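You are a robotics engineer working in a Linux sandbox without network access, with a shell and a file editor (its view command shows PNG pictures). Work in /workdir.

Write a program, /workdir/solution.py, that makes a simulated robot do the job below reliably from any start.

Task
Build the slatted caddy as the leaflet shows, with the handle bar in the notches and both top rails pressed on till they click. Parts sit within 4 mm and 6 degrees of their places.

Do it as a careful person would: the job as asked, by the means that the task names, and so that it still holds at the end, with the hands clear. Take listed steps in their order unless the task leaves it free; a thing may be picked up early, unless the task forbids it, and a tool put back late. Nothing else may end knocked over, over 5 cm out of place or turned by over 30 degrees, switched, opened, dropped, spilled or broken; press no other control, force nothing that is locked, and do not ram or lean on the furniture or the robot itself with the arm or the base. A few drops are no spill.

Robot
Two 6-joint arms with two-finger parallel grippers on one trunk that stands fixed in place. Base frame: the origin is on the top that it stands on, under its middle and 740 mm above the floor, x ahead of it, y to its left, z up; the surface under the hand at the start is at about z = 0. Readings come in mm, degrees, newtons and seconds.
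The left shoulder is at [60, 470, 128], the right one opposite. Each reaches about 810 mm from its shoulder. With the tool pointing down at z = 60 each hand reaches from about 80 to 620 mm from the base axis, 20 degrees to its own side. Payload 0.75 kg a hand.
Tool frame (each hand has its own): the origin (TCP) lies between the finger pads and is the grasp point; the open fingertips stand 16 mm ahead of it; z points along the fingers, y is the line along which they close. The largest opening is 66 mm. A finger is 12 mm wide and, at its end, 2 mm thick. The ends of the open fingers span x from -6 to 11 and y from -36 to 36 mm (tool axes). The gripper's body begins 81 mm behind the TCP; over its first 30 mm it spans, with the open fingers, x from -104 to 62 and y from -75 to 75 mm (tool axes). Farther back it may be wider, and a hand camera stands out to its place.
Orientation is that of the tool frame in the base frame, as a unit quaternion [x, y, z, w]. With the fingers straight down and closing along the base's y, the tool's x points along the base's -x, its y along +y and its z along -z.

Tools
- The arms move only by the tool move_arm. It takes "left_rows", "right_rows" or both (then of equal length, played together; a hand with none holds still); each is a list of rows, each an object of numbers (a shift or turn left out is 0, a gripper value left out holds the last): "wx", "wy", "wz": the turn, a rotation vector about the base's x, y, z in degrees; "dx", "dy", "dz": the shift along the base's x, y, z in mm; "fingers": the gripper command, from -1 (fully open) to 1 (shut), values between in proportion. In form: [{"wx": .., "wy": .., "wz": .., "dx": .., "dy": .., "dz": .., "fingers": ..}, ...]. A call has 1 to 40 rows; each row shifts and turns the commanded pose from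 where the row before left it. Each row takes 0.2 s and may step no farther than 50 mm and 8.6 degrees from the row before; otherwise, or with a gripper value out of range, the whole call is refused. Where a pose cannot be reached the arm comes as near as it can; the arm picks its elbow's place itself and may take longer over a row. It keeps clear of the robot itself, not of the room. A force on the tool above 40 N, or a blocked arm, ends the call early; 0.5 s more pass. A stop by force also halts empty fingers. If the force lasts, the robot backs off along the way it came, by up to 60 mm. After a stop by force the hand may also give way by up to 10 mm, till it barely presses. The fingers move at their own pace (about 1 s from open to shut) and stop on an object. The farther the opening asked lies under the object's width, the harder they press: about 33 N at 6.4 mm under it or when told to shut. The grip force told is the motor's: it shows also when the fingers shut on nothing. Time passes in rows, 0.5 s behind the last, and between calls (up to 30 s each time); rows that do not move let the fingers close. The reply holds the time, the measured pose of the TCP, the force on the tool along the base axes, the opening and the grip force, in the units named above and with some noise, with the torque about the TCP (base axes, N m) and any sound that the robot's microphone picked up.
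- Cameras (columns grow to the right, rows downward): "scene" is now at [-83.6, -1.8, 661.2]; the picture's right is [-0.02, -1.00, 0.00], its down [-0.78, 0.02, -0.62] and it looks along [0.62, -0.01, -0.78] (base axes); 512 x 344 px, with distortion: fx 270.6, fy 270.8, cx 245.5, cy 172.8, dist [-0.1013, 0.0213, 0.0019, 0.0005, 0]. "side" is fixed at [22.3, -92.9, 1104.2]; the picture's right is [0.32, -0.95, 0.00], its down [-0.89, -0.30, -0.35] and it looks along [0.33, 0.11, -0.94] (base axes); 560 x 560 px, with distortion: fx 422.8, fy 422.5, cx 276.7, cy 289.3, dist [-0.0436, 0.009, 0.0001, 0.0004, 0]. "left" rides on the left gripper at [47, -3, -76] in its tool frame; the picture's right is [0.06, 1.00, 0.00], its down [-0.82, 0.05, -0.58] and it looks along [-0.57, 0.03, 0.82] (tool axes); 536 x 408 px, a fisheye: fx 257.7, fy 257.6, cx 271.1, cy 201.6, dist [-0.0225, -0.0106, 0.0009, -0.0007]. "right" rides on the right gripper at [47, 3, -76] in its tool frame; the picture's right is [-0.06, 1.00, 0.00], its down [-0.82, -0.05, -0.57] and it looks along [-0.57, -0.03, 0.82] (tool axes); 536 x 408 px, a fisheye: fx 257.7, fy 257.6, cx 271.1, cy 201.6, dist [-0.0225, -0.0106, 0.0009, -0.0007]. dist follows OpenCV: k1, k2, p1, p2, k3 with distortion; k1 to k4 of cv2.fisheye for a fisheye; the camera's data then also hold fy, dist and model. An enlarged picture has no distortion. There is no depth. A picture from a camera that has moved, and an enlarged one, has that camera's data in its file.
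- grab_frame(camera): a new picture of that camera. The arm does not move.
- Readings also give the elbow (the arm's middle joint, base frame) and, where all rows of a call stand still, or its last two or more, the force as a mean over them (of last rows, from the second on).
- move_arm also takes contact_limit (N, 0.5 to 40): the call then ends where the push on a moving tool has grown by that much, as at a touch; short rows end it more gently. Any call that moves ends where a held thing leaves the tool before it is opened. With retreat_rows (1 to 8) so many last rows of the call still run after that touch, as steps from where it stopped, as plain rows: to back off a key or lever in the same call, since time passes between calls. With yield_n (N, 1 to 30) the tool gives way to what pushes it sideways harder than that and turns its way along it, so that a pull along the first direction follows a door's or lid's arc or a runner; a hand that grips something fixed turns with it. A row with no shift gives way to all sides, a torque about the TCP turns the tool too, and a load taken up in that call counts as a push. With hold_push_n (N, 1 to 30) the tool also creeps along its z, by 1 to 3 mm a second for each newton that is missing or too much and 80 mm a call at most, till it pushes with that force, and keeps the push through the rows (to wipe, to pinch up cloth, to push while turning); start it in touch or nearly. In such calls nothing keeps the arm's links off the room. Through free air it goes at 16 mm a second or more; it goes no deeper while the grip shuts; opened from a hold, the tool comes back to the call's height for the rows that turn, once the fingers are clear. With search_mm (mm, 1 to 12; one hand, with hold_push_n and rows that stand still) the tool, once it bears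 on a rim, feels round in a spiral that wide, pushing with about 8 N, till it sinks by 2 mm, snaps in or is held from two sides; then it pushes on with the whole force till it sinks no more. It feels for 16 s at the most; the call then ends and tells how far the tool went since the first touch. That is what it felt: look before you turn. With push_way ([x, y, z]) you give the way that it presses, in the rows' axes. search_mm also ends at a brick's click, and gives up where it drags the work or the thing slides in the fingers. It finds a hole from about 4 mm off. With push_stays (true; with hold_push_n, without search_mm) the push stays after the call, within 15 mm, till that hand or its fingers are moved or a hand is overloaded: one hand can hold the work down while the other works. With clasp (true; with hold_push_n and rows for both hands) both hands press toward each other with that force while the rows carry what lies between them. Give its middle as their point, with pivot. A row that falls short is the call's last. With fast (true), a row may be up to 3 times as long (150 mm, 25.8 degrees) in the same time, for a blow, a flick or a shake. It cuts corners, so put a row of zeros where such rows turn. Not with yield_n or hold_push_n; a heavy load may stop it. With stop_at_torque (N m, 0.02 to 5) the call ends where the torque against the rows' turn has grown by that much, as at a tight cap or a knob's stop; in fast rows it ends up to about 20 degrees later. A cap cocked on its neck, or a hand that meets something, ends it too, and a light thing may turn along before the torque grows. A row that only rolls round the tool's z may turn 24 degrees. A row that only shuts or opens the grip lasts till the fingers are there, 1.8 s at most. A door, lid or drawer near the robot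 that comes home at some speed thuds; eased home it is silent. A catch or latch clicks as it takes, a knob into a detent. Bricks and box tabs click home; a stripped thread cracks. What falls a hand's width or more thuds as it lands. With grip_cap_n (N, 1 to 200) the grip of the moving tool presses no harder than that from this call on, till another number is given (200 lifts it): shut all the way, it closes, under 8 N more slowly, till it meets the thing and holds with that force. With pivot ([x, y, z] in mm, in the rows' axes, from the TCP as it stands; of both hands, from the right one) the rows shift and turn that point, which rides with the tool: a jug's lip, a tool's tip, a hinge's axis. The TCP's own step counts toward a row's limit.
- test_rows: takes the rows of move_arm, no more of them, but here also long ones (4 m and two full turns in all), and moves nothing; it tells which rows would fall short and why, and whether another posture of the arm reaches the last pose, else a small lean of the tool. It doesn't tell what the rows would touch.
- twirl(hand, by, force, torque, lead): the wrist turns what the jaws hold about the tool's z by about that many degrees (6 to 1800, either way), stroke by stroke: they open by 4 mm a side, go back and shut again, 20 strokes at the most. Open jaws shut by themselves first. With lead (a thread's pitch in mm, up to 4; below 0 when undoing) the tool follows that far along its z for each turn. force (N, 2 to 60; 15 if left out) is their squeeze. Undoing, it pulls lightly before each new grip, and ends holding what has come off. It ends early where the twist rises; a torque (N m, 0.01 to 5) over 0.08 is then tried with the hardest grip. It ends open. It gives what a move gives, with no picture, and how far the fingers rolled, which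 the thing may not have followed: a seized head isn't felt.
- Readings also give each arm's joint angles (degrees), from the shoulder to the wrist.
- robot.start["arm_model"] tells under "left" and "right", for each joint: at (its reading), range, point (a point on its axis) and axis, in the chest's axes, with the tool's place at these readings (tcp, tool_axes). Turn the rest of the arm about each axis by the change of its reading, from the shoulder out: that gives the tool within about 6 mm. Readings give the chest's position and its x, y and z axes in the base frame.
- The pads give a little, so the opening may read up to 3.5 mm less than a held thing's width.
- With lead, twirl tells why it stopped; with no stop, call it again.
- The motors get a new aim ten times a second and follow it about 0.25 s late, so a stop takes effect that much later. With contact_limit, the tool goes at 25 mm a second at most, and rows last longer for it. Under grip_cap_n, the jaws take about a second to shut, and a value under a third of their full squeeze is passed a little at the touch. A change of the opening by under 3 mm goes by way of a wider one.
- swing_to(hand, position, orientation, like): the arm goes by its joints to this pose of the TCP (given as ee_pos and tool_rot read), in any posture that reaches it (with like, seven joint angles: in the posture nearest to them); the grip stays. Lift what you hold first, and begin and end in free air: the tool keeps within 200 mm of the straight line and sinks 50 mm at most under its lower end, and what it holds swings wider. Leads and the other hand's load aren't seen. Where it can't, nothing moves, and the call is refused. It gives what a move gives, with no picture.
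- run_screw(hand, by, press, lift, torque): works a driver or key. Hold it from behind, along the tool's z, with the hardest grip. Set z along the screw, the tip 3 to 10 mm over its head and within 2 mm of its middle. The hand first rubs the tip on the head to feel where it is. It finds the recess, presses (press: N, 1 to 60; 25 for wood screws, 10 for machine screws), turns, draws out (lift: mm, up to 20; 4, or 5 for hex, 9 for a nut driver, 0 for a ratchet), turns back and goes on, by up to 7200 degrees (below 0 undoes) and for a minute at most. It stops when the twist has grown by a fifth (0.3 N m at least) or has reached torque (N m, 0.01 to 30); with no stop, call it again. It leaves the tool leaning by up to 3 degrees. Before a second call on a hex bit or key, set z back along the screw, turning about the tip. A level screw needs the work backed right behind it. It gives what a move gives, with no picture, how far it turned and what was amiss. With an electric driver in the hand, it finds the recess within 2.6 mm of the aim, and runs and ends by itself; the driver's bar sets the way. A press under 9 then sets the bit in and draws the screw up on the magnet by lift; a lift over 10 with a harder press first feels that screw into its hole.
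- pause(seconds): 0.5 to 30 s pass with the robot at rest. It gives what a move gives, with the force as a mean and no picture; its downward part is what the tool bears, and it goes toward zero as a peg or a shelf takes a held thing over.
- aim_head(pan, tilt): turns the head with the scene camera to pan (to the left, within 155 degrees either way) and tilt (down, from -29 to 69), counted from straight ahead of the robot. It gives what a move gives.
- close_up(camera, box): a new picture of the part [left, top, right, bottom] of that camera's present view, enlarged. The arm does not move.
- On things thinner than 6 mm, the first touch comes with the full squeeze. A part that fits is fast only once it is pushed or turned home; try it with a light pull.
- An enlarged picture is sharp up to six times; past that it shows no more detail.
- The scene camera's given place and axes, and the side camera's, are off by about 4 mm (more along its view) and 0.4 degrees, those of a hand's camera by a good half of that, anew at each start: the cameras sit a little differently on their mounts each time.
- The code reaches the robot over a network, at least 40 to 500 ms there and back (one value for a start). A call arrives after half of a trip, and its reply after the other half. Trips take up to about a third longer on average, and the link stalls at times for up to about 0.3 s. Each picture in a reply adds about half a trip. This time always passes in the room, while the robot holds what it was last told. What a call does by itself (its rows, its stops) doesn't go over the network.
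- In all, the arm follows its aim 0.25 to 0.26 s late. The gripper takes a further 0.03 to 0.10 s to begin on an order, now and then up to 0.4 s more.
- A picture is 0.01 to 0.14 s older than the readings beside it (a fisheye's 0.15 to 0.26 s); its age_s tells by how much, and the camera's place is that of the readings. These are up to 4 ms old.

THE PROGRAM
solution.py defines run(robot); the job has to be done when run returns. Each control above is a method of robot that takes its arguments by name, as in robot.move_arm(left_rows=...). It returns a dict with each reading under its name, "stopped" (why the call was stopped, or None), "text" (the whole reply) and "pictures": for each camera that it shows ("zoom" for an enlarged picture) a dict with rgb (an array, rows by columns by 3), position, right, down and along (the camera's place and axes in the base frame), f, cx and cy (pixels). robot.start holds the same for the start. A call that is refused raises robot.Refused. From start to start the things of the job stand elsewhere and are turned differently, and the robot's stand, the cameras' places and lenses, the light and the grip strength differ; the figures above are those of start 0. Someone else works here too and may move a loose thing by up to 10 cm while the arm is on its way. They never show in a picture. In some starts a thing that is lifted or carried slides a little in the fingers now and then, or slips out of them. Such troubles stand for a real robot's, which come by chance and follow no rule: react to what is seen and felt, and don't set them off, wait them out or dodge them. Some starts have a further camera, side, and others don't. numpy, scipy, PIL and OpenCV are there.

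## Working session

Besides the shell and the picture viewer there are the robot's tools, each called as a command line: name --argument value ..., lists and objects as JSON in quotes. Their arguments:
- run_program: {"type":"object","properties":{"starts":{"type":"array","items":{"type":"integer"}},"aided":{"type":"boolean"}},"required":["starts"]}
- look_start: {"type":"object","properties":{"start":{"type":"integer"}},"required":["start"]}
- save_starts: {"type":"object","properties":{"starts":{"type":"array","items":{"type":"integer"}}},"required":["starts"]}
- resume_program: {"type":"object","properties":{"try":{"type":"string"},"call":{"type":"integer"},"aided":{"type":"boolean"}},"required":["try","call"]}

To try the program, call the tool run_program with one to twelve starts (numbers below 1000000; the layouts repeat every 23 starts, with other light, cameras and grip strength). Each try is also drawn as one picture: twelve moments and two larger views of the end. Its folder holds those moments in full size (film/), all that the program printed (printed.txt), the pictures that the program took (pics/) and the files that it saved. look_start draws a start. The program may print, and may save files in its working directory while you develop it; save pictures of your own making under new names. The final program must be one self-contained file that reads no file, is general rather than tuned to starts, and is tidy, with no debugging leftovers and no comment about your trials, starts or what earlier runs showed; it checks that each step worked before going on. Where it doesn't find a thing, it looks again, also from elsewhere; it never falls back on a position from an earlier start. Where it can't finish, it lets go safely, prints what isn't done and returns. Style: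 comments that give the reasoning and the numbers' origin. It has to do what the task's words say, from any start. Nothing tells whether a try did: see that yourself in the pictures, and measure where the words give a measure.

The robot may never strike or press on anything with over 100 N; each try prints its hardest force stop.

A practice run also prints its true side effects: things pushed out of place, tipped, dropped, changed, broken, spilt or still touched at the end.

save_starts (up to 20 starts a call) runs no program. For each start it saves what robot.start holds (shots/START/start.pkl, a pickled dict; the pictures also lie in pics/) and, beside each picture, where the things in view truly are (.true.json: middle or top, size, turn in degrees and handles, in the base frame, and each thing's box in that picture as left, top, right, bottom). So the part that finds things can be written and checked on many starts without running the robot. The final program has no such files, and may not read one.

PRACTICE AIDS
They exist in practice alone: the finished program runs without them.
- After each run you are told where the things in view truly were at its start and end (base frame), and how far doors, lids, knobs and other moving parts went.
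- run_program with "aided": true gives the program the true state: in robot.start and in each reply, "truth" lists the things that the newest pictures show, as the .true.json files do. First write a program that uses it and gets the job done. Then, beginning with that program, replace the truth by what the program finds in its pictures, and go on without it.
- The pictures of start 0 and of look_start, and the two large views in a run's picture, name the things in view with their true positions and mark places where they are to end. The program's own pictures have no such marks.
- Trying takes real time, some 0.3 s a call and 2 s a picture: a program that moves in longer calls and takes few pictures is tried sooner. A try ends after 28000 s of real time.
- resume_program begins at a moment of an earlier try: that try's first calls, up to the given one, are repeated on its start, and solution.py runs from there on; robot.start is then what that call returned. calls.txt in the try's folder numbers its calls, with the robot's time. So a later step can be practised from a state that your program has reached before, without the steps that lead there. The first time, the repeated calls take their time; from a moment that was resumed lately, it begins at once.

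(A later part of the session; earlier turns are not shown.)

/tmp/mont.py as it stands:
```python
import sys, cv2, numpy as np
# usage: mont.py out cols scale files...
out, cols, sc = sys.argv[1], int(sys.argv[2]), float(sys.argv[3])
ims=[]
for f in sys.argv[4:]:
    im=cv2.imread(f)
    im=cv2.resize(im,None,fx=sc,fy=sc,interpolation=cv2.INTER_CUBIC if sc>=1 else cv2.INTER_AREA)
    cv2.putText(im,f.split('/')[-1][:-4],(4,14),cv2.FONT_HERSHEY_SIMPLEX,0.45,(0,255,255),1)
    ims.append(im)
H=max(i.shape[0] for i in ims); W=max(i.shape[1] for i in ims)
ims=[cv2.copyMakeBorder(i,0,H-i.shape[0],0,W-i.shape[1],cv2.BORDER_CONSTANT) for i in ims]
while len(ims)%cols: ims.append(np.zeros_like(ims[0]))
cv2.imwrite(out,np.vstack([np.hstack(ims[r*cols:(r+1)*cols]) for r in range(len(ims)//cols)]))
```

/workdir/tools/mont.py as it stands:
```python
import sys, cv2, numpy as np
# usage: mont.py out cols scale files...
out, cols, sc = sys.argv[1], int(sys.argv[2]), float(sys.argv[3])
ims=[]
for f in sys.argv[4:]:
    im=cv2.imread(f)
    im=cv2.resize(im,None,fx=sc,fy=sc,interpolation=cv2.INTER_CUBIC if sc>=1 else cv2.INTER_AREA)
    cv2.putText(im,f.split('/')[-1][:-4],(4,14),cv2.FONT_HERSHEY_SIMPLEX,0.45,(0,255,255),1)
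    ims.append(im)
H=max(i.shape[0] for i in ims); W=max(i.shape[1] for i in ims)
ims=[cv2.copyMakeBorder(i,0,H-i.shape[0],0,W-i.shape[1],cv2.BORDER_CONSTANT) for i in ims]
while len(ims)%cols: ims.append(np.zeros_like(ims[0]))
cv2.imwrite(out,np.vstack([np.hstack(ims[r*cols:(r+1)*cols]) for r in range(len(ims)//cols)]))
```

```bash
cd /workdir; d=$(ls -d runs/* | tail -1); cat $d/printed.txt | cut -c1-330; ls $d/pics
```

```text
/workdir/runs/004_start0
start 0.0 [323.0, 306.7, 307.6] [0.57 0.92 0.  ] [-0.9, 0.4, 1.4] [31.9, -6.9, 0.0, 82.6, 0.0, 105.5, 31.7] None ['scene', 'right', 'left', 'side']
(0, 0, 0) (0, 0, 0) rt=0.4 0.9 [323.2, 306.6, 307.5] [0.57 0.8  0.  ] [0.9, 0.2, 0.4] [31.9, -6.9, 0.0, 82.6, 0.0, 105.4, 31.7] None []
time: 0.9
left_ee_pos: [323.2, 306.6, 307.5]
left_tool_rot: [0.0, 1.0, 0.005, -0.007]
left_force: [0.9, 0.2, 0.4]
left_mean force: [0.03, -0.28, 0.23]
left_ft_torque: [0.0, 0.06, -0.02]
left_opening: 65.9
left_gripper_force: 0.0
left_joint angles: [31.9, -6.9, 0.0, 82.6, 0.0, 105.4, 31.7]
left_elbow: [77.3, 457.8, 433.7]
right_ee_pos: [394.9, -470.0, 202.5]
right_tool_rot: [0.002, 1.0, -0.001, -0.01]
right_force: [-1.3, 0.0, -0.5]
right_mean force: [-0.92, 0.0, -0.49]
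right_ft_torque: [0.02, -0.03, 0.01]
right_opening: 66.0
right_gripper_force: 0.0
right_joint angles: [0.1, -3.7, 0.0, 99.2, -0.1, 85.6, 0.2]
right_elbow: [98.7, -469.5, 431.4]
left joints allow a turn about the tool's z of: [200.0, -140.0]
chest position: [-0.0, 0.0, 128.0]
chest axes: [[1.0, 0.0, 0.0], [0.0, 1.0, 0.0], [0.0, 0.0, 1.0]]
head pan, tilt: [-1.3, 51.5]
dict_keys(['stopped', 'text', 'time', 'left_ee_pos', 'left_tool_rot', 'left_force', 'left_mean force', 'left_ft_torque', 'left_opening', 'left_gripper_force', 'left_joint angles', 'left_elbow', 'right_ee_pos', 'right_tool_rot', 'right_force', 'right_mean force', 'right_ft_torque', 'right_opening', 'right_gripper_force', 'right_j
(0, 0, 0) (0, 0, 0) rt=0.4 1.8 [323.2, 306.6, 307.5] [0.57 0.8  0.  ] [0.0, -0.8, -0.3] [31.9, -6.9, 0.0, 82.6, 0.0, 105.4, 31.8] None []
(-50, -200, -50) (0, 0, 0) rt=1.5 4.2 [271.8, 108.0, 256.1] [ 1.38  0.69 -0.23] [-1.7, 3.1, -2.6] [59.7, 13.7, 0.0, 66.7, 0.0, 101.1, 59.4] None []
(0, 0, 0) (0, 0, 0) rt=0.4 5.2 [271.9, 107.5, 256.4] [ 1.38  0.69 -0.23] [-1.5, 2.8, -2.1] [59.7, 13.8, 0.0, 66.4, 0.0, 101.2, 59.5] None []
(1, 0, 0) (0, 0, 0) rt=1.1 6.1 [272.0, 107.4, 256.3] [ 1.38  0.57 -0.23] [-2.0, 3.3, -2.1] [59.7, 13.8, 0.0, 66.4, 0.0, 101.2, 59.5] None []
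(1, 0, 0) (0, 0, 0) rt=0.6 7.1 [272.2, 107.1, 256.4] [ 1.26  0.57 -0.23] [-1.2, 3.1, -0.7] [59.7, 13.8, 0.0, 66.4, 0.0, 101.1, 59.5] None []
(1, 0, 0) (0, 0, 0) rt=0.6 8.0 [272.4, 106.8, 255.7] [ 1.26  0.57 -0.23] [-1.8, 2.4, -1.0] [59.7, 13.9, 0.0, 66.4, 0.0, 101.1, 59.5] None []
(1, 0, 0) (0, 0, 0) rt=0.4 9.0 [273.5, 107.2, 255.9] [ 1.15  0.57 -0.11] [-2.3, 2.1, -0.9] [59.6, 13.9, 0.0, 66.3, 0.0, 101.1, 59.4] None []
(1, 0, 0) (0, 0, 0) rt=0.5 9.9 [274.7, 107.5, 255.8] [ 1.26  0.69 -0.11] [-2.5, 2.9, -1.6] [59.4, 14.1, 0.0, 66.2, 0.0, 101.2, 59.2] None []
(-1, 0, 0) (0, 0, 0) rt=0.5 10.9 [274.9, 107.5, 255.9] [ 1.26  0.57 -0.11] [-1.9, 1.9, -2.2] [59.4, 14.1, 0.0, 66.2, 0.0, 101.2, 59.2] None []
(-1, 0, 0) (0, 0, 0) rt=0.9 11.9 [275.0, 107.5, 256.0] [ 1.26  0.57 -0.11] [-1.6, 2.3, -1.3] [59.4, 14.1, 0.0, 66.1, 0.0, 101.2, 59.2] None []
(-1, 0, 0) (0, 0, 0) rt=0.5 12.8 [275.1, 107.4, 256.0] [ 1.26  0.57 -0.11] [-0.2, -1.1, 0.6] [59.4, 14.1, 0.0, 66.1, 0.0, 101.2, 59.2] None []
(-1, 0, 0) (0, 0, 0) rt=0.4 13.8 [275.1, 107.2, 256.0] [ 1.26  0.57 -0.11] [1.3, -1.0, 1.8] [59.4, 14.1, 0.0, 66.1, -0.1, 101.1, 59.2] None []
(-1, 0, 0) (0, 0, 0) rt=0.5 14.7 [275.2, 107.1, 255.9] [ 1.26  0.57 -0.11] [1.3, -1.5, 1.6] [59.4, 14.1, 0.0, 66.1, -0.1, 101.1, 59.2] None []
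(-1, 0, 0) (0, 0, 0) rt=0.5 15.7 [274.8, 106.7, 255.2] [1.26 0.57 0.  ] [1.1, -2.4, 0.7] [59.5, 14.1, 0.0, 66.2, -0.1, 101.0, 59.4] None []
(-1, 0, 0) (0, 0, 0) rt=0.4 16.7 [274.1, 106.3, 255.0] [1.26 0.57 0.  ] [1.3, -2.4, 0.7] [59.6, 14.1, 0.0, 66.3, -0.1, 100.9, 59.5] None []
(-1, 0, 0) (0, 0, 0) rt=0.9 17.8 [272.4, 105.7, 253.8] [ 1.26  0.57 -0.11] [2.0, -2.2, 1.2] [59.8, 14.1, 0.0, 66.5, -0.1, 100.8, 59.7] None []
(0, 1, 0) (0, 0, 0) rt=0.4 18.7 [272.4, 106.1, 252.1] [ 1.38  0.69 -0.11] [2.5, -2.5, 1.9] [59.8, 14.1, 0.0, 66.9, -0.1, 100.7, 59.7] None []
(0, 1, 0) (0, 0, 0) rt=0.4 19.7 [272.3, 106.2, 252.1] [ 1.38  0.69 -0.11] [1.2, -2.6, 1.4] [59.8, 14.1, 0.0, 66.9, -0.1, 100.7, 59.7] None []
(0, 1, 0) (0, 0, 0) rt=0.5 20.6 [271.7, 106.9, 250.8] [ 1.6   0.8  -0.11] [2.4, -4.4, 2.2] [59.8, 13.9, 0.0, 67.3, -0.1, 100.6, 59.7] None []
(0, 1, 0) (0, 0, 0) rt=0.4 21.6 [271.6, 107.0, 250.8] [ 1.6   0.8  -0.11] [1.6, -2.5, 1.8] [59.8, 13.9, 0.0, 67.4, -0.1, 100.6, 59.7] None []
(0, 1, 0) (0, 0, 0) rt=0.5 22.6 [270.6, 108.5, 251.0] [ 1.6   0.8  -0.11] [2.5, -3.9, 1.1] [59.8, 13.5, 0.0, 67.9, -0.1, 100.4, 59.7] None []
(0, -1, 0) (0, 0, 0) rt=0.9 23.5 [270.5, 108.7, 251.1] [ 1.6   0.8  -0.11] [1.1, -2.8, 0.2] [59.8, 13.4, 0.0, 68.0, -0.1, 100.4, 59.7] None []
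(0, -1, 0) (0, 0, 0) rt=0.5 24.5 [270.4, 108.7, 251.1] [ 1.6   0.8  -0.11] [-0.3, -0.2, -0.6] [59.8, 13.4, 0.0, 68.0, -0.1, 100.4, 59.7] None []
(0, -1, 0) (0, 0, 0) rt=0.5 25.4 [270.3, 109.0, 251.3] [ 1.6   0.8  -0.11] [-0.5, 0.4, -2.2] [59.8, 13.4, 0.0, 68.0, -0.1, 100.5, 59.7] None []
(0, -1, 0) (0, 0, 0) rt=0.4 26.4 [270.0, 109.3, 251.7] [ 1.72  0.92 -0.11] [-0.5, 2.0, -2.2] [59.8, 13.4, 0.0, 67.9, -0.1, 100.6, 59.7] None []
(0, -1, 0) (0, 0, 0) rt=0.4 27.4 [270.0, 109.2, 251.9] [ 1.6   0.8  -0.11] [-1.0, 2.6, -1.0] [59.8, 13.4, 0.0, 67.9, -0.1, 100.6, 59.7] None []
(0, -1, 0) (0, 0, 0) rt=0.5 28.3 [270.7, 108.4, 254.9] [ 1.26  0.57 -0.11] [-2.0, 3.4, -2.0] [59.8, 13.4, 0.0, 67.3, -0.1, 100.7, 59.7] None []
(0, -1, 0) (0, 0, 0) rt=0.9 29.3 [270.9, 107.9, 255.2] [ 1.26  0.57 -0.11] [-1.8, 3.9, -2.5] [59.8, 13.5, 0.0, 67.1, -0.1, 100.8, 59.7] None []
(0, -1, 0) (0, 0, 0) rt=0.4 30.2 [270.9, 107.1, 255.1] [1.15 0.57 0.  ] [-1.5, 3.3, -2.8] [59.9, 13.6, 0.0, 66.9, -0.1, 100.8, 59.8] None []
(0, 0, 1) (0, 0, 0) rt=0.4 31.2 [271.0, 106.8, 255.8] [1.26 0.57 0.  ] [-1.3, 3.4, -2.2] [59.9, 13.8, 0.0, 66.5, -0.1, 101.1, 59.8] None []
(0, 0, 1) (0, 0, 0) rt=0.4 32.1 [270.3, 106.5, 256.8] [1.26 0.57 0.  ] [-1.7, 3.3, -1.7] [60.0, 13.8, 0.0, 66.4, -0.1, 101.3, 59.9] None []
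(0, 0, 1) (0, 0, 0) rt=0.5 33.2 [270.7, 105.9, 258.8] [1.15 0.57 0.  ] [-1.5, 3.5, -2.5] [60.0, 14.0, 0.0, 65.6, -0.1, 101.7, 59.9] None []
(0, 0, 1) (0, 0, 0) rt=0.5 34.1 [270.9, 105.9, 259.7] [1.15 0.57 0.  ] [-1.6, 3.6, -2.3] [60.0, 14.1, 0.0, 65.4, -0.1, 101.9, 59.9] None []
(0, 0, 1) (0, 0, 0) rt=0.9 35.1 [271.0, 105.8, 259.8] [1.15 0.57 0.  ] [-1.1, 2.9, -2.2] [60.0, 14.1, 0.0, 65.4, -0.1, 101.9, 59.9] None []
(0, 0, -1) (0, 0, 0) rt=0.4 36.1 [271.0, 105.7, 259.9] [1.15 0.57 0.  ] [-2.1, 4.3, -1.6] [60.0, 14.1, 0.0, 65.3, -0.1, 101.9, 59.9] None []
(0, 0, -1) (0, 0, 0) rt=0.5 37.0 [271.1, 105.4, 259.9] [ 1.15  0.46 -0.11] [0.1, 0.4, -0.5] [60.0, 14.1, 0.0, 65.3, -0.1, 101.8, 59.9] None []
(0, 0, -1) (0, 0, 0) rt=0.5 38.0 [271.3, 104.3, 259.4] [ 0.92  0.46 -0.11] [0.8, -0.7, 2.4] [60.0, 14.1, 0.0, 65.4, -0.1, 101.5, 59.9] None []
(0, 0, -1) (0, 0, 0) rt=0.5 38.9 [271.7, 103.8, 258.6] [ 0.8   0.46 -0.11] [1.3, -1.2, 0.7] [60.0, 14.1, 0.0, 65.6, -0.1, 101.3, 59.9] None []
(0, 0, -1) (0, 0, 0) rt=0.5 39.9 [271.8, 103.6, 258.3] [ 0.8   0.34 -0.11] [0.2, -1.1, 1.5] [60.0, 14.1, 0.0, 65.6, -0.1, 101.2, 59.9] None []
(0, 0, -1) (0, 0, 0) rt=1.0 40.9 [271.5, 103.7, 256.1] [ 0.92  0.34 -0.11] [0.6, -1.4, 2.7] [60.0, 14.1, 0.0, 66.0, -0.1, 100.9, 59.9] None []
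(0, 0, -1) (0, 0, 0) rt=0.5 41.8 [271.6, 103.7, 255.3] [ 0.92  0.34 -0.11] [0.6, -1.2, 1.8] [60.0, 14.1, 0.0, 66.2, -0.1, 100.7, 59.9] None []
(0, 0, -1) (0, 0, 0) rt=0.5 42.8 [271.7, 103.4, 254.6] [ 0.92  0.34 -0.11] [1.9, -0.5, 1.7] [60.0, 14.1, 0.0, 66.3, -0.1, 100.5, 59.9] None []
(0, 0, 0) (0, 0, 0.5) rt=0.5 43.8 [271.7, 103.3, 252.0] [1.03 0.46 0.34] [1.6, -1.7, 2.2] [60.0, 14.1, 0.0, 66.8, -0.1, 100.1, 60.3] None []
(0, 0, 0) (0, 0, 0.5) rt=0.5 44.7 [271.5, 103.5, 251.9] [1.03 0.46 0.69] [1.0, -1.0, 0.9] [60.0, 14.1, 0.0, 66.9, 0.0, 100.2, 60.7] None []
(0, 0, 0) (0, 0, 0.5) rt=0.5 45.7 [271.0, 104.2, 251.8] [1.15 0.57 1.15] [0.6, 1.1, 0.3] [60.0, 14.1, 0.0, 66.9, 0.0, 100.4, 61.2] None []
(0, 0, 0) (0, 0, 0.5) rt=1.0 46.6 [270.9, 104.2, 251.7] [1.15 0.69 1.6 ] [-0.2, 0.3, 0.3] [60.0, 14.1, 0.0, 66.9, 0.0, 100.4, 61.6] None []
(0, 0, 0) (0, 0, -0.5) rt=0.5 47.6 [270.5, 104.9, 251.8] [1.49 0.69 1.6 ] [-1.2, 3.0, -1.9] [60.0, 14.1, 0.0, 66.9, 0.0, 100.7, 61.6] None []
(0, 0, 0) (0, 0, -0.5) rt=0.6 48.5 [271.4, 103.3, 252.0] [1.03 0.57 1.26] [0.2, -0.9, 0.3] [60.1, 14.1, 0.0, 66.8, 0.0, 100.2, 61.3] None []
(0, 0, 0) (0, 0, -0.5) rt=0.5 49.5 [271.1, 103.7, 252.0] [1.03 0.57 1.03] [-0.7, -0.2, -0.3] [60.1, 14.1, 0.0, 66.9, 0.0, 100.3, 61.0] None []
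(0, 0, 0) (0, 0, -0.5) rt=0.5 50.5 [270.9, 104.1, 251.9] [1.15 0.57 0.  ] [-1.4, 1.8, -0.6] [60.1, 14.1, 0.0, 66.8, 0.0, 100.4, 60.0] None []
(0, 0, 0) (0, 0, -0.5) rt=0.6 51.5 [270.9, 104.1, 251.9] [ 1.15  0.57 -0.11] [0.1, -1.0, -0.2] [60.1, 14.1, 0.0, 66.8, 0.0, 100.4, 59.9] None []
(0, 0, 0) (0, 0, -0.5) rt=1.0 52.4 [270.7, 104.9, 252.0] [ 1.49  0.8  -0.8 ] [-1.8, 2.5, -2.1] [60.1, 14.1, 0.0, 66.8, 0.0, 100.7, 59.2] None []
(0, 0, 0) (0.5, 0, 0) rt=0.5 53.4 [270.8, 104.7, 252.1] [ 1.37  0.8  -0.92] [-0.5, 0.6, -0.1] [60.1, 14.1, 0.0, 66.8, 0.0, 100.7, 59.1] None []
(0, 0, 0) (0.5, 0, 0) rt=0.4 54.4 [270.6, 106.1, 252.1] [ 2.06  0.69 -0.92] [-1.4, 4.3, -1.5] [60.2, 14.3, 0.0, 66.5, -0.5, 101.3, 59.2] None []
(0, 0, 0) (0.5, 0, 0) rt=0.4 55.4 [270.6, 106.1, 252.4] [ 2.86  1.03 -0.8 ] [-2.9, 3.1, -2.3] [60.2, 14.9, 0.0, 65.7, -0.5, 102.4, 59.2] None []
(0, 0, 0) (0.5, 0, 0) rt=0.4 56.3 [271.1, 106.3, 252.6] [ 3.32  0.69 -0.8 ] [-2.3, 3.7, -2.2] [60.4, 15.1, 0.0, 65.3, -1.1, 102.7, 59.3] None []
(0, 0, 0) (-0.5, 0, 0) rt=0.4 57.3 [270.5, 105.9, 252.8] [ 3.21  0.8  -0.92] [-0.9, 3.4, -1.4] [60.4, 15.2, 0.0, 65.2, -0.9, 102.8, 59.3] None []
(0, 0, 0) (-0.5, 0, 0) rt=1.0 58.3 [271.3, 102.2, 251.8] [ 2.18  0.46 -1.03] [0.9, -2.8, 2.6] [60.4, 15.2, 0.0, 65.3, -0.6, 101.7, 59.3] None []
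(0, 0, 0) (-0.5, 0, 0) rt=0.4 59.3 [270.6, 101.3, 250.2] [ 2.06  0.8  -1.03] [1.6, -2.9, 2.4] [60.4, 15.2, 0.0, 65.7, -0.3, 101.4, 59.3] None []
(0, 0, 0) (-0.5, 0, 0) rt=0.4 60.3 [270.7, 100.5, 248.3] [ 1.6   0.69 -1.15] [1.4, -4.4, 2.1] [60.4, 15.0, 0.0, 66.2, -0.2, 100.6, 59.3] None []
(0, 0, 0) (-0.5, 0, 0) rt=0.5 61.2 [270.7, 100.5, 247.9] [ 1.15  1.03 -1.15] [1.1, -3.2, 0.9] [60.2, 14.9, 0.0, 66.6, 0.3, 100.2, 59.1] None []
(0, 0, 0) (-0.5, 0, 0) rt=0.4 62.2 [270.4, 100.7, 247.8] [ 0.8   0.92 -1.15] [2.9, -3.2, 1.3] [60.2, 14.4, 0.0, 67.2, 0.4, 99.6, 59.0] None []
taken dict_keys(['stopped', 'text', 'taken', 'pictures']) 1.1890795230865479
1.28 times; it has an f, cx and cy of its own 1.12052583694458 {'position': array([224.8,  98.5, 324. ]), 'right': array([-0.0395,  0.9992,  0.0135]), 'down': array([0.8258, 0.025 , 0.5634]), 'along': array([ 0.5626,  0.0333, -0.8261]), 'f': 328.6, 'cx': 284.6, 'cy': 472.4, 'age_s': 0.217}
0.49 times; it has an f, cx and cy of its own 0.85626220703125 {'position': array([224.8,  98.6, 324. ]), 'right': array([-0.0395,  0.9992,  0.0135]), 'down': array([0.8259, 0.0251, 0.5634]), 'along': array([ 0.5626,  0.0334, -0.8261]), 'f': 125.0, 'cx': 267.8, 'cy': 267.8, 'age_s': 0.213}
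0.49 times; it has an f, cx and cy of its own 0.8908147811889648 {'position': array([224.8,  98.6, 324. ]), 'right': array([-0.0395,  0.9992,  0.0135]), 'down': array([0.8259, 0.0251, 0.5633]), 'along': array([ 0.5625,  0.0334, -0.8261]), 'f': 125.0, 'cx': 267.8, 'cy': 267.8, 'age_s': 0.192}
{'stopped': None, 'text': 'left hand would fall short: row 1, 2 (row 1: the arm is stretched; short by 226.0 mm and 0.0 degrees; no clear posture reaches the last pose from here)', 'left hand would fall short': 'row 1, 2 (row 1: the arm is stretched; short by 226.0 mm and 0.0 degrees; no clear posture reaches the last pose from 
time: 65.3
left_ee_pos: [270.6, 101.2, 247.5]
left_tool_rot: [0.01, 1.0, 0.007, -0.008]
left_force: [2.0, -2.1, 1.1]
left_mean force: [1.74, -3.72, 1.68]
left_ft_torque: [0.04, 0.0, 0.03]
left_opening: 65.9
left_gripper_force: 0.0
left_joint angles: [60.1, 14.3, 0.0, 67.4, 0.4, 99.5, 59.0]
left_elbow: [126.8, 355.5, 405.2]
right_ee_pos: [395.4, -470.1, 202.6]
right_tool_rot: [0.002, 1.0, -0.002, -0.009]
right_force: [-0.3, -0.4, -0.5]
right_mean force: [-0.25, -0.08, -0.06]
right_ft_torque: [-0.04, -0.02, 0.0]
right_opening: 66.0
right_gripper_force: 0.1
right_joint angles: [0.0, -3.6, 0.0, 99.1, -0.2, 85.7, 0.2]
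right_elbow: [100.2, -469.1, 433.3]
chest position: [-0.0, 0.0, 128.0]
chest axes: [[1.0, 0.0, 0.0], [0.0, 1.0, 0.0], [0.0, 0.0, 1.0]]
head pan, tilt: [-1.3, 51.5]
000_left.json
000_left.png
000_right.json
000_right.png
000_scene.json
000_scene.png
000_side.json
000_side.png
074_left.json
074_left.png
076_zoom.json
076_zoom.png
077_zoom.json
077_zoom.png
078_zoom.json
078_zoom.png
```

```bash
cd /workdir; d=runs/004_start0/pics; python3 tools/mont.py /tmp/m1.png 3 1.1 $d/074_left.png $d/076_zoom.png $d/077_zoom.png
```

```text
(no output)
```

View /tmp/m1.png

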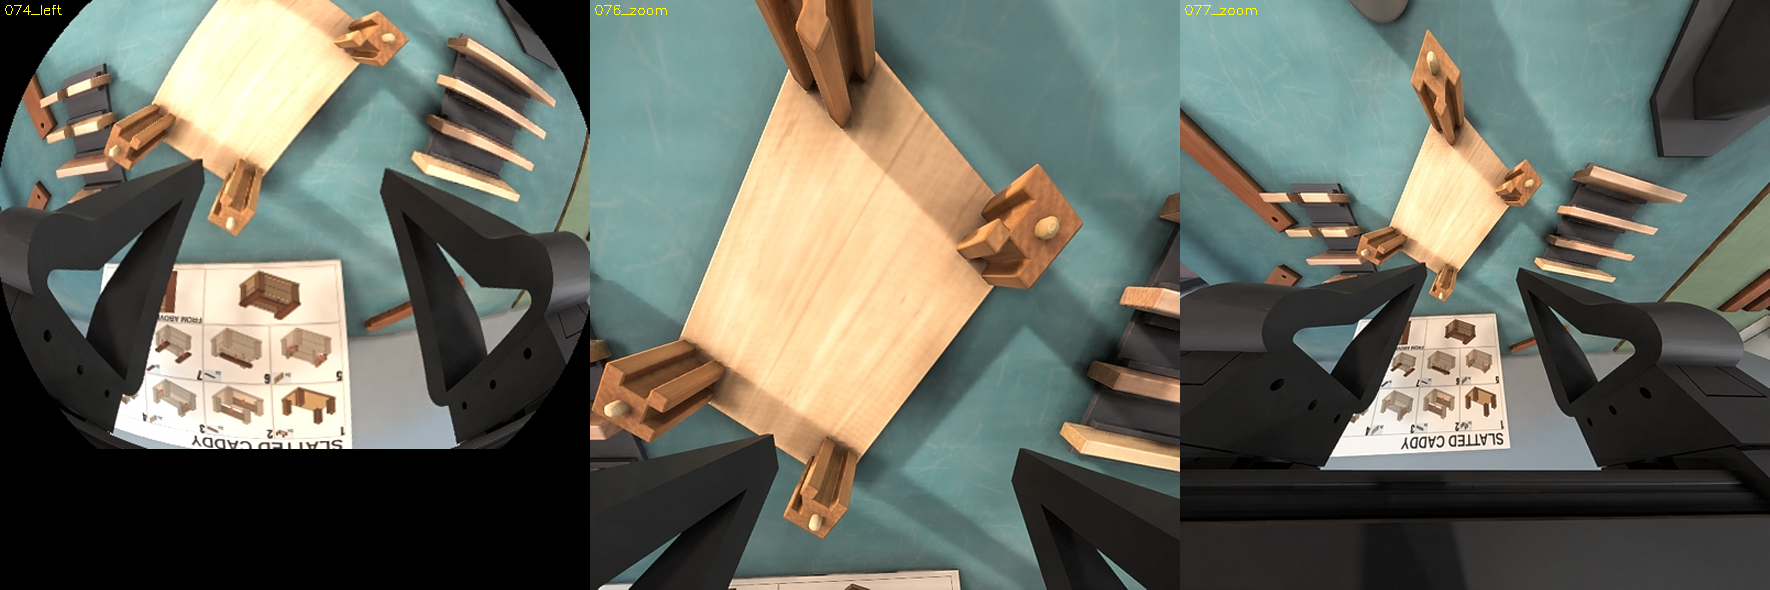

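```bash
mkdir -p /workdir/dev; cd /workdir; cat > dev/exp_common.py <<'E'
import numpy as np, pickle, os, time
from scipy.spatial.transform import Rotation as Rot
np.set_printoptions(precision=2, suppress=True, linewidth=200)
def Rz(a): return Rot.from_euler('z',a,degrees=True).as_matrix()
def Ry(a): return Rot.from_euler('y',a,degrees=True).as_matrix()
def Rx(a): return Rot.from_euler('x',a,degrees=True).as_matrix()
DOWN=np.diag([-1.,1,-1])
def T(R,p):
    M=np.eye(4); M[:3,:3]=R; M[:3,3]=p; return M
def down(p,yaw,tilt=0,roll=0): return T(Rz(yaw)@DOWN@Ry(tilt)@Rx(roll),p)
SH={'left':np.array([60,470,128.]),'right':np.array([60,-470,128.])}
def fk(h,q):
    s=-1 if h=='left' else 1
    R=Rz(s*q[0])@Ry(q[1]); p=SH[h]+R@[60,0,300]
    R=R@Ry(q[2]); p=p+R@[0,0,300]
    R=R@Rz(-s*-q[3])@Ry(q[4])@Rz(s*q[5])
    return T(R,p+R@[0,0,199.8])
class X:
    def __init__(s,robot):
        s.robot=robot; s.r=robot.start; s.log=[]
        s.cmd={h:s.pose(h) for h in SH}
    def pose(s,h): return T(Rot.from_quat(s.r[h+'_tool_rot']).as_matrix(),s.r[h+'_ee_pos'])
    def q(s,h): return np.delete(s.r[h+'_joint angles'],2)
    def rows(s,h,poses):
        rows=[]
        for P in poses:
            d=P[:3,3]-s.cmd[h][:3,3]; w=Rot.from_matrix(P[:3,:3]@s.cmd[h][:3,:3].T).as_rotvec(degrees=True)
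            rows.append(dict(dx=d[0],dy=d[1],dz=d[2],wx=w[0],wy=w[1],wz=w[2])); s.cmd[h]=P
        return [{k:float(v) for k,v in r.items()} for r in rows]
    def line(s,A,B,step=30,astep=7):
        d=B[:3,3]-A[:3,3]; w=Rot.from_matrix(B[:3,:3]@A[:3,:3].T).as_rotvec()
        n=int(max(1,np.ceil(np.linalg.norm(d)/step),np.ceil(np.degrees(np.linalg.norm(w))/astep)))
        return [T(Rot.from_rotvec(w*k/n).as_matrix()@A[:3,:3],A[:3,3]+d*k/n) for k in range(1,n+1)]
    def go(s,h,P,step=30,fingers=None,**k):
        rows=s.rows(h,s.line(s.cmd[h],P,step))
        if fingers is not None: rows[0]['fingers']=fingers
        for i in range(0,len(rows),40):
            s.r=s.robot.move_arm(**{h+'_rows':rows[i:i+40]},**k)
            if s.r['stopped']: print('STOP',s.r['stopped']); s.cmd[h]=s.pose(h); break
        s.log.append(('go',h,P,s.r))
    def grip(s,h,f,**k):
        s.r=s.robot.move_arm(**{h+'_rows':[{'fingers':f}]},**k); s.log.append(('grip',h,f,s.r))
    def err(s,h):
        P=s.pose(h); C=s.cmd[h]
        return np.r_[P[:3,3]-C[:3,3],Rot.from_matrix(P[:3,:3]@C[:3,:3].T).as_rotvec(degrees=True)]
    def pic(s,cam,box=None,tag=''):
        r=s.robot.grab_frame(camera=cam) if box is None else s.robot.close_up(camera=cam,box=[float(b) for b in box])
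        p=r['pictures'][cam if box is None else 'zoom']; s.log.append(('pic',cam,tag,p,s.r,r.get('truth'),dict(s.cmd))); return p
    def save(s): pickle.dump(s.log,open('log.pkl','wb'))
E
cat > /tmp/a.py <<'E'
import sys; sys.path.insert(0,'/workdir/dev')
from exp_common import *
import re
for i in range(0,24,3):
    s=pickle.load(open(f'/workdir/shots/{i}/start.pkl','rb'))
    for h in SH:
        q=np.array(np.delete(s['arm_model'][h]['at'],2)); P=fk(h,q)
        R=Rot.from_quat(s[h+'_tool_rot']).as_matrix()
        print(i,h,q,P[:3,3]-s[h+'_ee_pos'],Rot.from_matrix(P[:3,:3]@R.T).as_rotvec(degrees=True), s['chest position'], s['head pan, tilt'], s['pictures']['scene']['position'], s['pictures']['scene']['f'], s['pictures'][h]['f'])
for h in SH:
  for i in range(4):
    s=pickle.load(open(f'/workdir/shots/{i}/start.pkl','rb'))
    p=s['pictures'][h]; R=Rot.from_quat(s[h+'_tool_rot']).as_matrix()
    print(h,R.T@(p['position']-s[h+'_ee_pos']),(R.T@np.array([p['right'],p['down'],p['along']]).T).T.round(3).tolist(), p['cx'],p['cy'],p['rgb'].shape)
print([('side' in pickle.load(open(f'/workdir/shots/{i}/start.pkl','rb'))['pictures'])*1 for i in range(40)])
E
python3 /tmp/a.py
```

```text
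0 left [ 31.85  -6.94  82.61  -0.04 105.45  31.75] [ 0.46 -0.21 -0.06] [ 0.05  0.02 -0.09] [-0.0, 0.0, 128.0] [-1.3, 51.5] [-83.6  -1.8 661.2] 270.6 257.7
0 right [ 0.05 -3.7  99.25 -0.13 85.54  0.21] [ 0.31 -0.16 -0.03] [-0.02  0.06  0.08] [-0.0, 0.0, 128.0] [-1.3, 51.5] [-83.6  -1.8 661.2] 270.6 257.7
3 left [39.37  2.8  85.65  0.02 92.73 39.18] [ 0.47 -0.38 -0.23] [ 0.04  0.01 -0.08] [0.0, -0.0, 127.9] [-8.4, 57.7] [-90.9 -10.3 653.3] 295.9 257.7
3 right [ 54.24  31.31  39.47   0.06 110.48  53.73] [ 0.08  0.23 -0.26] [ 0.04  0.1  -0.04] [0.0, -0.0, 127.9] [-8.4, 57.7] [-90.9 -10.3 653.3] 295.9 257.7
6 left [50.63  9.18 77.43 -0.04 94.56 50.3 ] [ 0.32 -0.46 -0.13] [0.01 0.03 0.02] [-0.1, -0.1, 127.9] [-13.4, 54.8] [-89.  -17.  656.8] 283.0 257.7
6 right [51.71 15.09 69.18  0.01 96.85 51.16] [ 0.11  0.31 -0.07] [0.05 0.02 0.09] [-0.1, -0.1, 127.9] [-13.4, 54.8] [-89.  -17.  656.8] 283.0 257.7
9 left [50.28  7.23 80.03  0.05 93.99 49.95] [ 0.04 -0.57  0.05] [0.01 0.04 0.01] [-0.0, 0.1, 128.2] [-13.1, 64.5] [-99.7 -14.  645.5] 294.3 257.7
9 right [ 54.49  30.78  44.64   0.07 105.91  54.04] [-0.03  0.23 -0.39] [-0.01  0.03  0.01] [-0.0, 0.1, 128.2] [-13.1, 64.5] [-99.7 -14.  645.5] 294.3 257.7
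12 left [50.48  9.01 77.74  0.08 94.53 50.25] [ 0.25 -0.34 -0.04] [ 0.02  0.08 -0.01] [-0.1, -0.1, 127.9] [-14.0, 62.0] [-97.  -15.7 648.1] 283.4 257.7
12 right [ 54.44  30.05  45.91   0.08 105.37  53.86] [ 0.11  0.41 -0.23] [-0.    0.04  0.14] [-0.1, -0.1, 127.9] [-14.0, 62.0] [-97.  -15.7 648.1] 283.4 257.7
15 left [ 37.96  -2.39  83.07   0.03 100.47  37.79] [ 0.49 -0.49  0.07] [-0.01  0.01 -0.06] [-0.2, 0.1, 128.1] [-9.4, 63.6] [-97.8 -10.3 646.4] 300.0 257.7
15 right [ 55.03  34.28  38.64   0.1  108.4   54.54] [ 0.21  0.4  -0.14] [0.01 0.04 0.06] [-0.2, 0.1, 128.1] [-9.4, 63.6] [-97.8 -10.3 646.4] 300.0 257.7
18 left [ 50.17   8.77  68.33   0.15 104.03  49.88] [ 0.27 -0.43 -0.14] [-0.03  0.04  0.02] [0.0, 0.0, 128.0] [-14.3, 65.9] [-101.7  -14.9  644. ] 255.5 257.7
18 right [51.16 12.02 73.54  0.1  95.66 50.68] [ 0.33  0.34 -0.2 ] [0.03 0.05 0.14] [0.0, 0.0, 128.0] [-14.3, 65.9] [-101.7  -14.9  644. ] 255.5 257.7
21 left [ 49.81   5.78  71.85   0.04 103.49  49.57] [ 0.2  -0.24 -0.16] [ 0.03  0.07 -0.02] [0.0, 0.0, 128.0] [-5.1, 60.9] [-94.1  -5.9 649.4] 295.8 257.7
21 right [ 54.53  30.9   44.51   0.06 105.95  53.95] [ 0.23  0.3  -0.17] [-0.04  0.04  0.02] [0.0, 0.0, 128.0] [-5.1, 60.9] [-94.1  -5.9 649.4] 295.8 257.7
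left [ 46.72  -2.24 -75.69] [[0.058, 0.998, 0.001], [-0.816, 0.048, -0.576], [-0.575, 0.033, 0.817]] 271.1 201.6 (408, 536, 3)
left [ 47.3   -2.37 -75.58] [[0.059, 0.998, 0.001], [-0.818, 0.049, -0.574], [-0.573, 0.033, 0.819]] 271.1 201.6 (408, 536, 3)
left [ 47.8   -3.08 -75.59] [[0.061, 0.998, 0.001], [-0.817, 0.051, -0.575], [-0.574, 0.034, 0.818]] 271.1 201.6 (408, 536, 3)
left [ 47.51  -3.08 -75.69] [[0.058, 0.998, 0.0], [-0.816, 0.048, -0.576], [-0.575, 0.033, 0.818]] 271.1 201.6 (408, 536, 3)
right [ 47.18   2.06 -75.57] [[-0.06, 0.998, 0.002], [-0.816, -0.048, -0.576], [-0.574, -0.036, 0.818]] 271.1 201.6 (408, 536, 3)
right [ 46.63   2.36 -75.4 ] [[-0.061, 0.998, -0.001], [-0.817, -0.05, -0.574], [-0.573, -0.034, 0.819]] 271.1 201.6 (408, 536, 3)
right [ 46.58   3.31 -75.31] [[-0.059, 0.998, -0.001], [-0.817, -0.049, -0.575], [-0.574, -0.033, 0.818]] 271.1 201.6 (408, 536, 3)
right [ 46.67   3.6  -75.42] [[-0.062, 0.998, 0.0], [-0.817, -0.051, -0.574], [-0.573, -0.036, 0.819]] 271.1 201.6 (408, 536, 3)
[1, 1, 1, 1, 1, 1, 1, 1, 1, 1, 1, 1, 1, 1, 1, 1, 1, 1, 1, 1, 1, 1, 1, 1, 1, 1, 1, 1, 1, 1, 1, 1, 1, 1, 1, 1, 1, 1, 1, 1]
```

```bash
cd /workdir; cat >> dev/exp_common.py <<'E'
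def proj_raw(p,X):
    X=np.atleast_2d(X); c=(X-p['position'])@np.array([p['right'],p['down'],p['along']]).T
    if p.get('model')=='fisheye':
        r=np.hypot(c[:,0],c[:,1]); t=np.arctan2(r,c[:,2]); k=p['dist']
        td=t*(1+k[0]*t**2+k[1]*t**4+k[2]*t**6+k[3]*t**8); xy=c[:,:2]*(td/np.maximum(r,1e-9))[:,None]
    else:
        xy=c[:,:2]/c[:,2:]
        if 'dist' in p:
            k=p['dist']; r2=(xy**2).sum(1); x,y=xy.T
            g=1+k[0]*r2+k[1]*r2**2+k[4]*r2**3
            xy=np.c_[x*g+2*k[2]*x*y+k[3]*(r2+2*x*x),y*g+k[2]*(r2+2*y*y)+2*k[3]*x*y]
    return xy*[p['f'],p.get('fy',p['f'])]+[p['cx'],p['cy']]
def box_at(p,X,rad):
    uv=proj_raw(p,X)[0]; r=rad*p['f']/np.linalg.norm(X-p['position']); H,W=p['rgb'].shape[:2]
    return [max(0,uv[0]-r),max(0,uv[1]-r),min(W-1,uv[0]+r),min(H-1,uv[1]+r)]
def dither(x,h,amps):
    C=x.cmd[h]; q=x.q(h).astype(float); F=np.linalg.inv(fk(h,q)); poses=[]
    for i,a in enumerate(amps): poses.append(C@F@fk(h,q+a*(-1)**i*np.array([1,1,-1,1,1,1])))
    x.r=x.robot.move_arm(**{h+'_rows':x.rows(h,poses+[C])})
E
cat > solution.py <<'E'
import sys; sys.path.insert(0,'/workdir/dev')
from exp_common import *
def run(robot):
    x=X(robot); h='left'
    try:
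        A=np.array([208.4,169.5,107])
        def look(P,tag,pts):
            x.go(h,P); e=x.err(h)
            dither(x,h,np.linspace(1.0,0.15,14)); print(tag,e,x.err(h))
            p=x.pic(h,tag=tag)
            for Xp,rad in pts: x.pic(h,box_at(p,np.array(Xp,float),rad),tag=tag)
        look(down([250,170,200],0),'a',[(A,40)])
        look(down([230,130,175],-38),'b',[(A,38)])
        look(down([200,110,175],-100),'c',[(A,38)])
        look(down([270,100,260],-38),'d',[([249,59,60],160)])
        look(down([280,357,200],0),'e',[([282,357,40],130)])
        look(down([256,400,120],-101),'f',[([270,450,40],40)])
        look(down([230,250,120],-20),'g',[([240,275,30],40)])
        x.pic('scene',[0,0,200,200])
        x.go(h,down([208,170,220],-38))
        x.go(h,down([208,170,150],-38))
        x.pic(h,tag='pre')
        x.go(h,down([208,170,88],-38),step=10,contact_limit=15)
        x.pic(h,tag='pre')
        x.grip(h,1); print(x.r['left_opening'],x.r['left_force'])
        x.pic(h,tag='grip')
        x.go(h,down([178,140,88],-38+20),step=4); print(x.err(h),x.r['left_force'],x.r['left_ft_torque'])
        x.go(h,down([178,110,88],-38+40),step=4); print(x.err(h),x.r['left_force'],x.r['left_ft_torque'])
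        x.pic('scene')
        x.grip(h,-1)
        x.go(h,down([178,110,220],2))
    finally: x.save()
E
```

```text
(no output)
```

run_program --starts '[0]'

```text
start 0: the program ran to its end; ended at 69 s after 41 calls; force stops 0; side effects: none; picture: runs/005_start0/film.png
truly, at the start (base frame, mm): caddy base middle [249.0, 59.0, 59.0], turned 142.0 degrees; long side slat middle [205.0, 372.0, 31.0], turned -101.0 degrees; plain end slat middle [378.0, -170.0, 31.0], turned -90.0 degrees; long side slat middle [256.0, 362.0, 31.0], turned -101.0 degrees; plain end slat middle [326.0, -170.0, 31.0], turned -90.0 degrees; long side slat middle [307.0, 352.0, 31.0], turned -101.0 degrees; notched end slat middle [274.0, -170.0, 31.0], turned -90.0 degrees; long side slat middle [358.0, 342.0, 31.0], turned -101.0 degrees; notched end slat middle [222.0, -170.0, 31.0], turned -90.0 degrees; handle bar middle [640.0, 339.0, 9.0], turned -58.0 degrees; top rail middle [196.0, -295.0, 8.0], turned 113.0 degrees; top rail middle [411.0, -397.0, 8.0], turned 34.0 degrees; slat holder middle [282.0, 357.0, 10.0], turned -101.0 degrees; slat holder middle [300.0, -170.0, 10.0], turned -90.0 degrees
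truly, at the end (base frame, mm): caddy base middle [268.0, 41.0, 59.0], turned 171.0 degrees; long side slat middle [205.0, 372.0, 31.0], turned -101.0 degrees; plain end slat middle [378.0, -170.0, 31.0], turned -90.0 degrees; long side slat middle [256.0, 362.0, 31.0], turned -101.0 degrees; plain end slat middle [326.0, -170.0, 31.0], turned -90.0 degrees; long side slat middle [307.0, 352.0, 31.0], turned -101.0 degrees; notched end slat middle [274.0, -170.0, 31.0], turned -90.0 degrees; long side slat middle [358.0, 342.0, 31.0], turned -101.0 degrees; notched end slat middle [222.0, -170.0, 31.0], turned -90.0 degrees; handle bar middle [640.0, 339.0, 9.0], turned -58.0 degrees; top rail middle [196.0, -295.0, 8.0], turned 113.0 degrees; top rail middle [411.0, -397.0, 8.0], turned 34.0 degrees; slat holder middle [282.0, 357.0, 10.0], turned -101.0 degrees; slat holder middle [300.0, -170.0, 10.0], turned -90.0 degrees
a [ 1.    1.6   3.2  -0.23 -0.46 -0.23] [ 0.3  -0.1  -2.4   0.46 -0.34 -0.23]
b [-0.4   6.   -1.6   0.29  0.14  0.91] [-1.3   2.4  -2.4   0.33  0.25 -0.28]
c [ 1.4   4.6  -2.2   0.42  1.1   0.34] [-0.5   2.9  -3.5   0.58  1.09 -0.23]
d [-2.7   2.5  -4.    0.4   0.47 -0.54] [ 0.9   0.6  -5.6   0.37  0.36 -0.07]
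e [ 0.6  -2.2   1.3  -0.11 -0.11  0.11] [ 0.5   0.7   0.3  -0.23 -0.34 -0.34]
f [-0.5   0.6   1.9  -0.52  1.35 -0.12] [-2.5   3.5   1.4  -0.34  1.5  -0.12]
g [-2.8   6.9  -0.9   0.15  0.21 -0.15] [-1.3   3.   -0.5   0.07 -0.25 -0.04]
33.7 [-0.2, -1.1, 2.0]
[ 1.1   7.1   1.9   0.06 -0.36 -1.  ] [0.3, 4.5, 4.4] [-0.03, 0.14, -0.49]
[-3.3   5.6   1.5   0.47 -0.56 -1.43] [-0.9, 1.8, 4.3] [0.35, -0.04, -0.45]
```

```bash
cd /workdir; d=runs/005_start0/pics; ls $d/*.png | tr '\n' ' '; f=($(ls $d/*zoom.png)); python3 tools/mont.py /tmp/m1.png 3 1.1 ${f[0]} ${f[1]} ${f[2]} ${f[5]} ${f[6]} ${f[7]}
```

```text
runs/005_start0/pics/000_left.png runs/005_start0/pics/000_right.png runs/005_start0/pics/000_scene.png runs/005_start0/pics/000_side.png runs/005_start0/pics/004_left.png runs/005_start0/pics/005_zoom.png runs/005_start0/pics/009_left.png runs/005_start0/pics/010_zoom.png runs/005_start0/pics/014_left.png runs/005_start0/pics/015_zoom.png runs/005_start0/pics/019_left.png runs/005_start0/pics/020_zoom.png runs/005_start0/pics/024_left.png runs/005_start0/pics/025_zoom.png runs/005_start0/pics/029_left.png runs/005_start0/pics/030_zoom.png runs/005_start0/pics/034_left.png runs/005_start0/pics/035_zoom.png runs/005_start0/pics/036_zoom.png runs/005_start0/pics/039_left.png runs/005_start0/pics/042_left.png runs/005_start0/pics/044_left.png runs/005_start0/pics/048_scene.png 
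```

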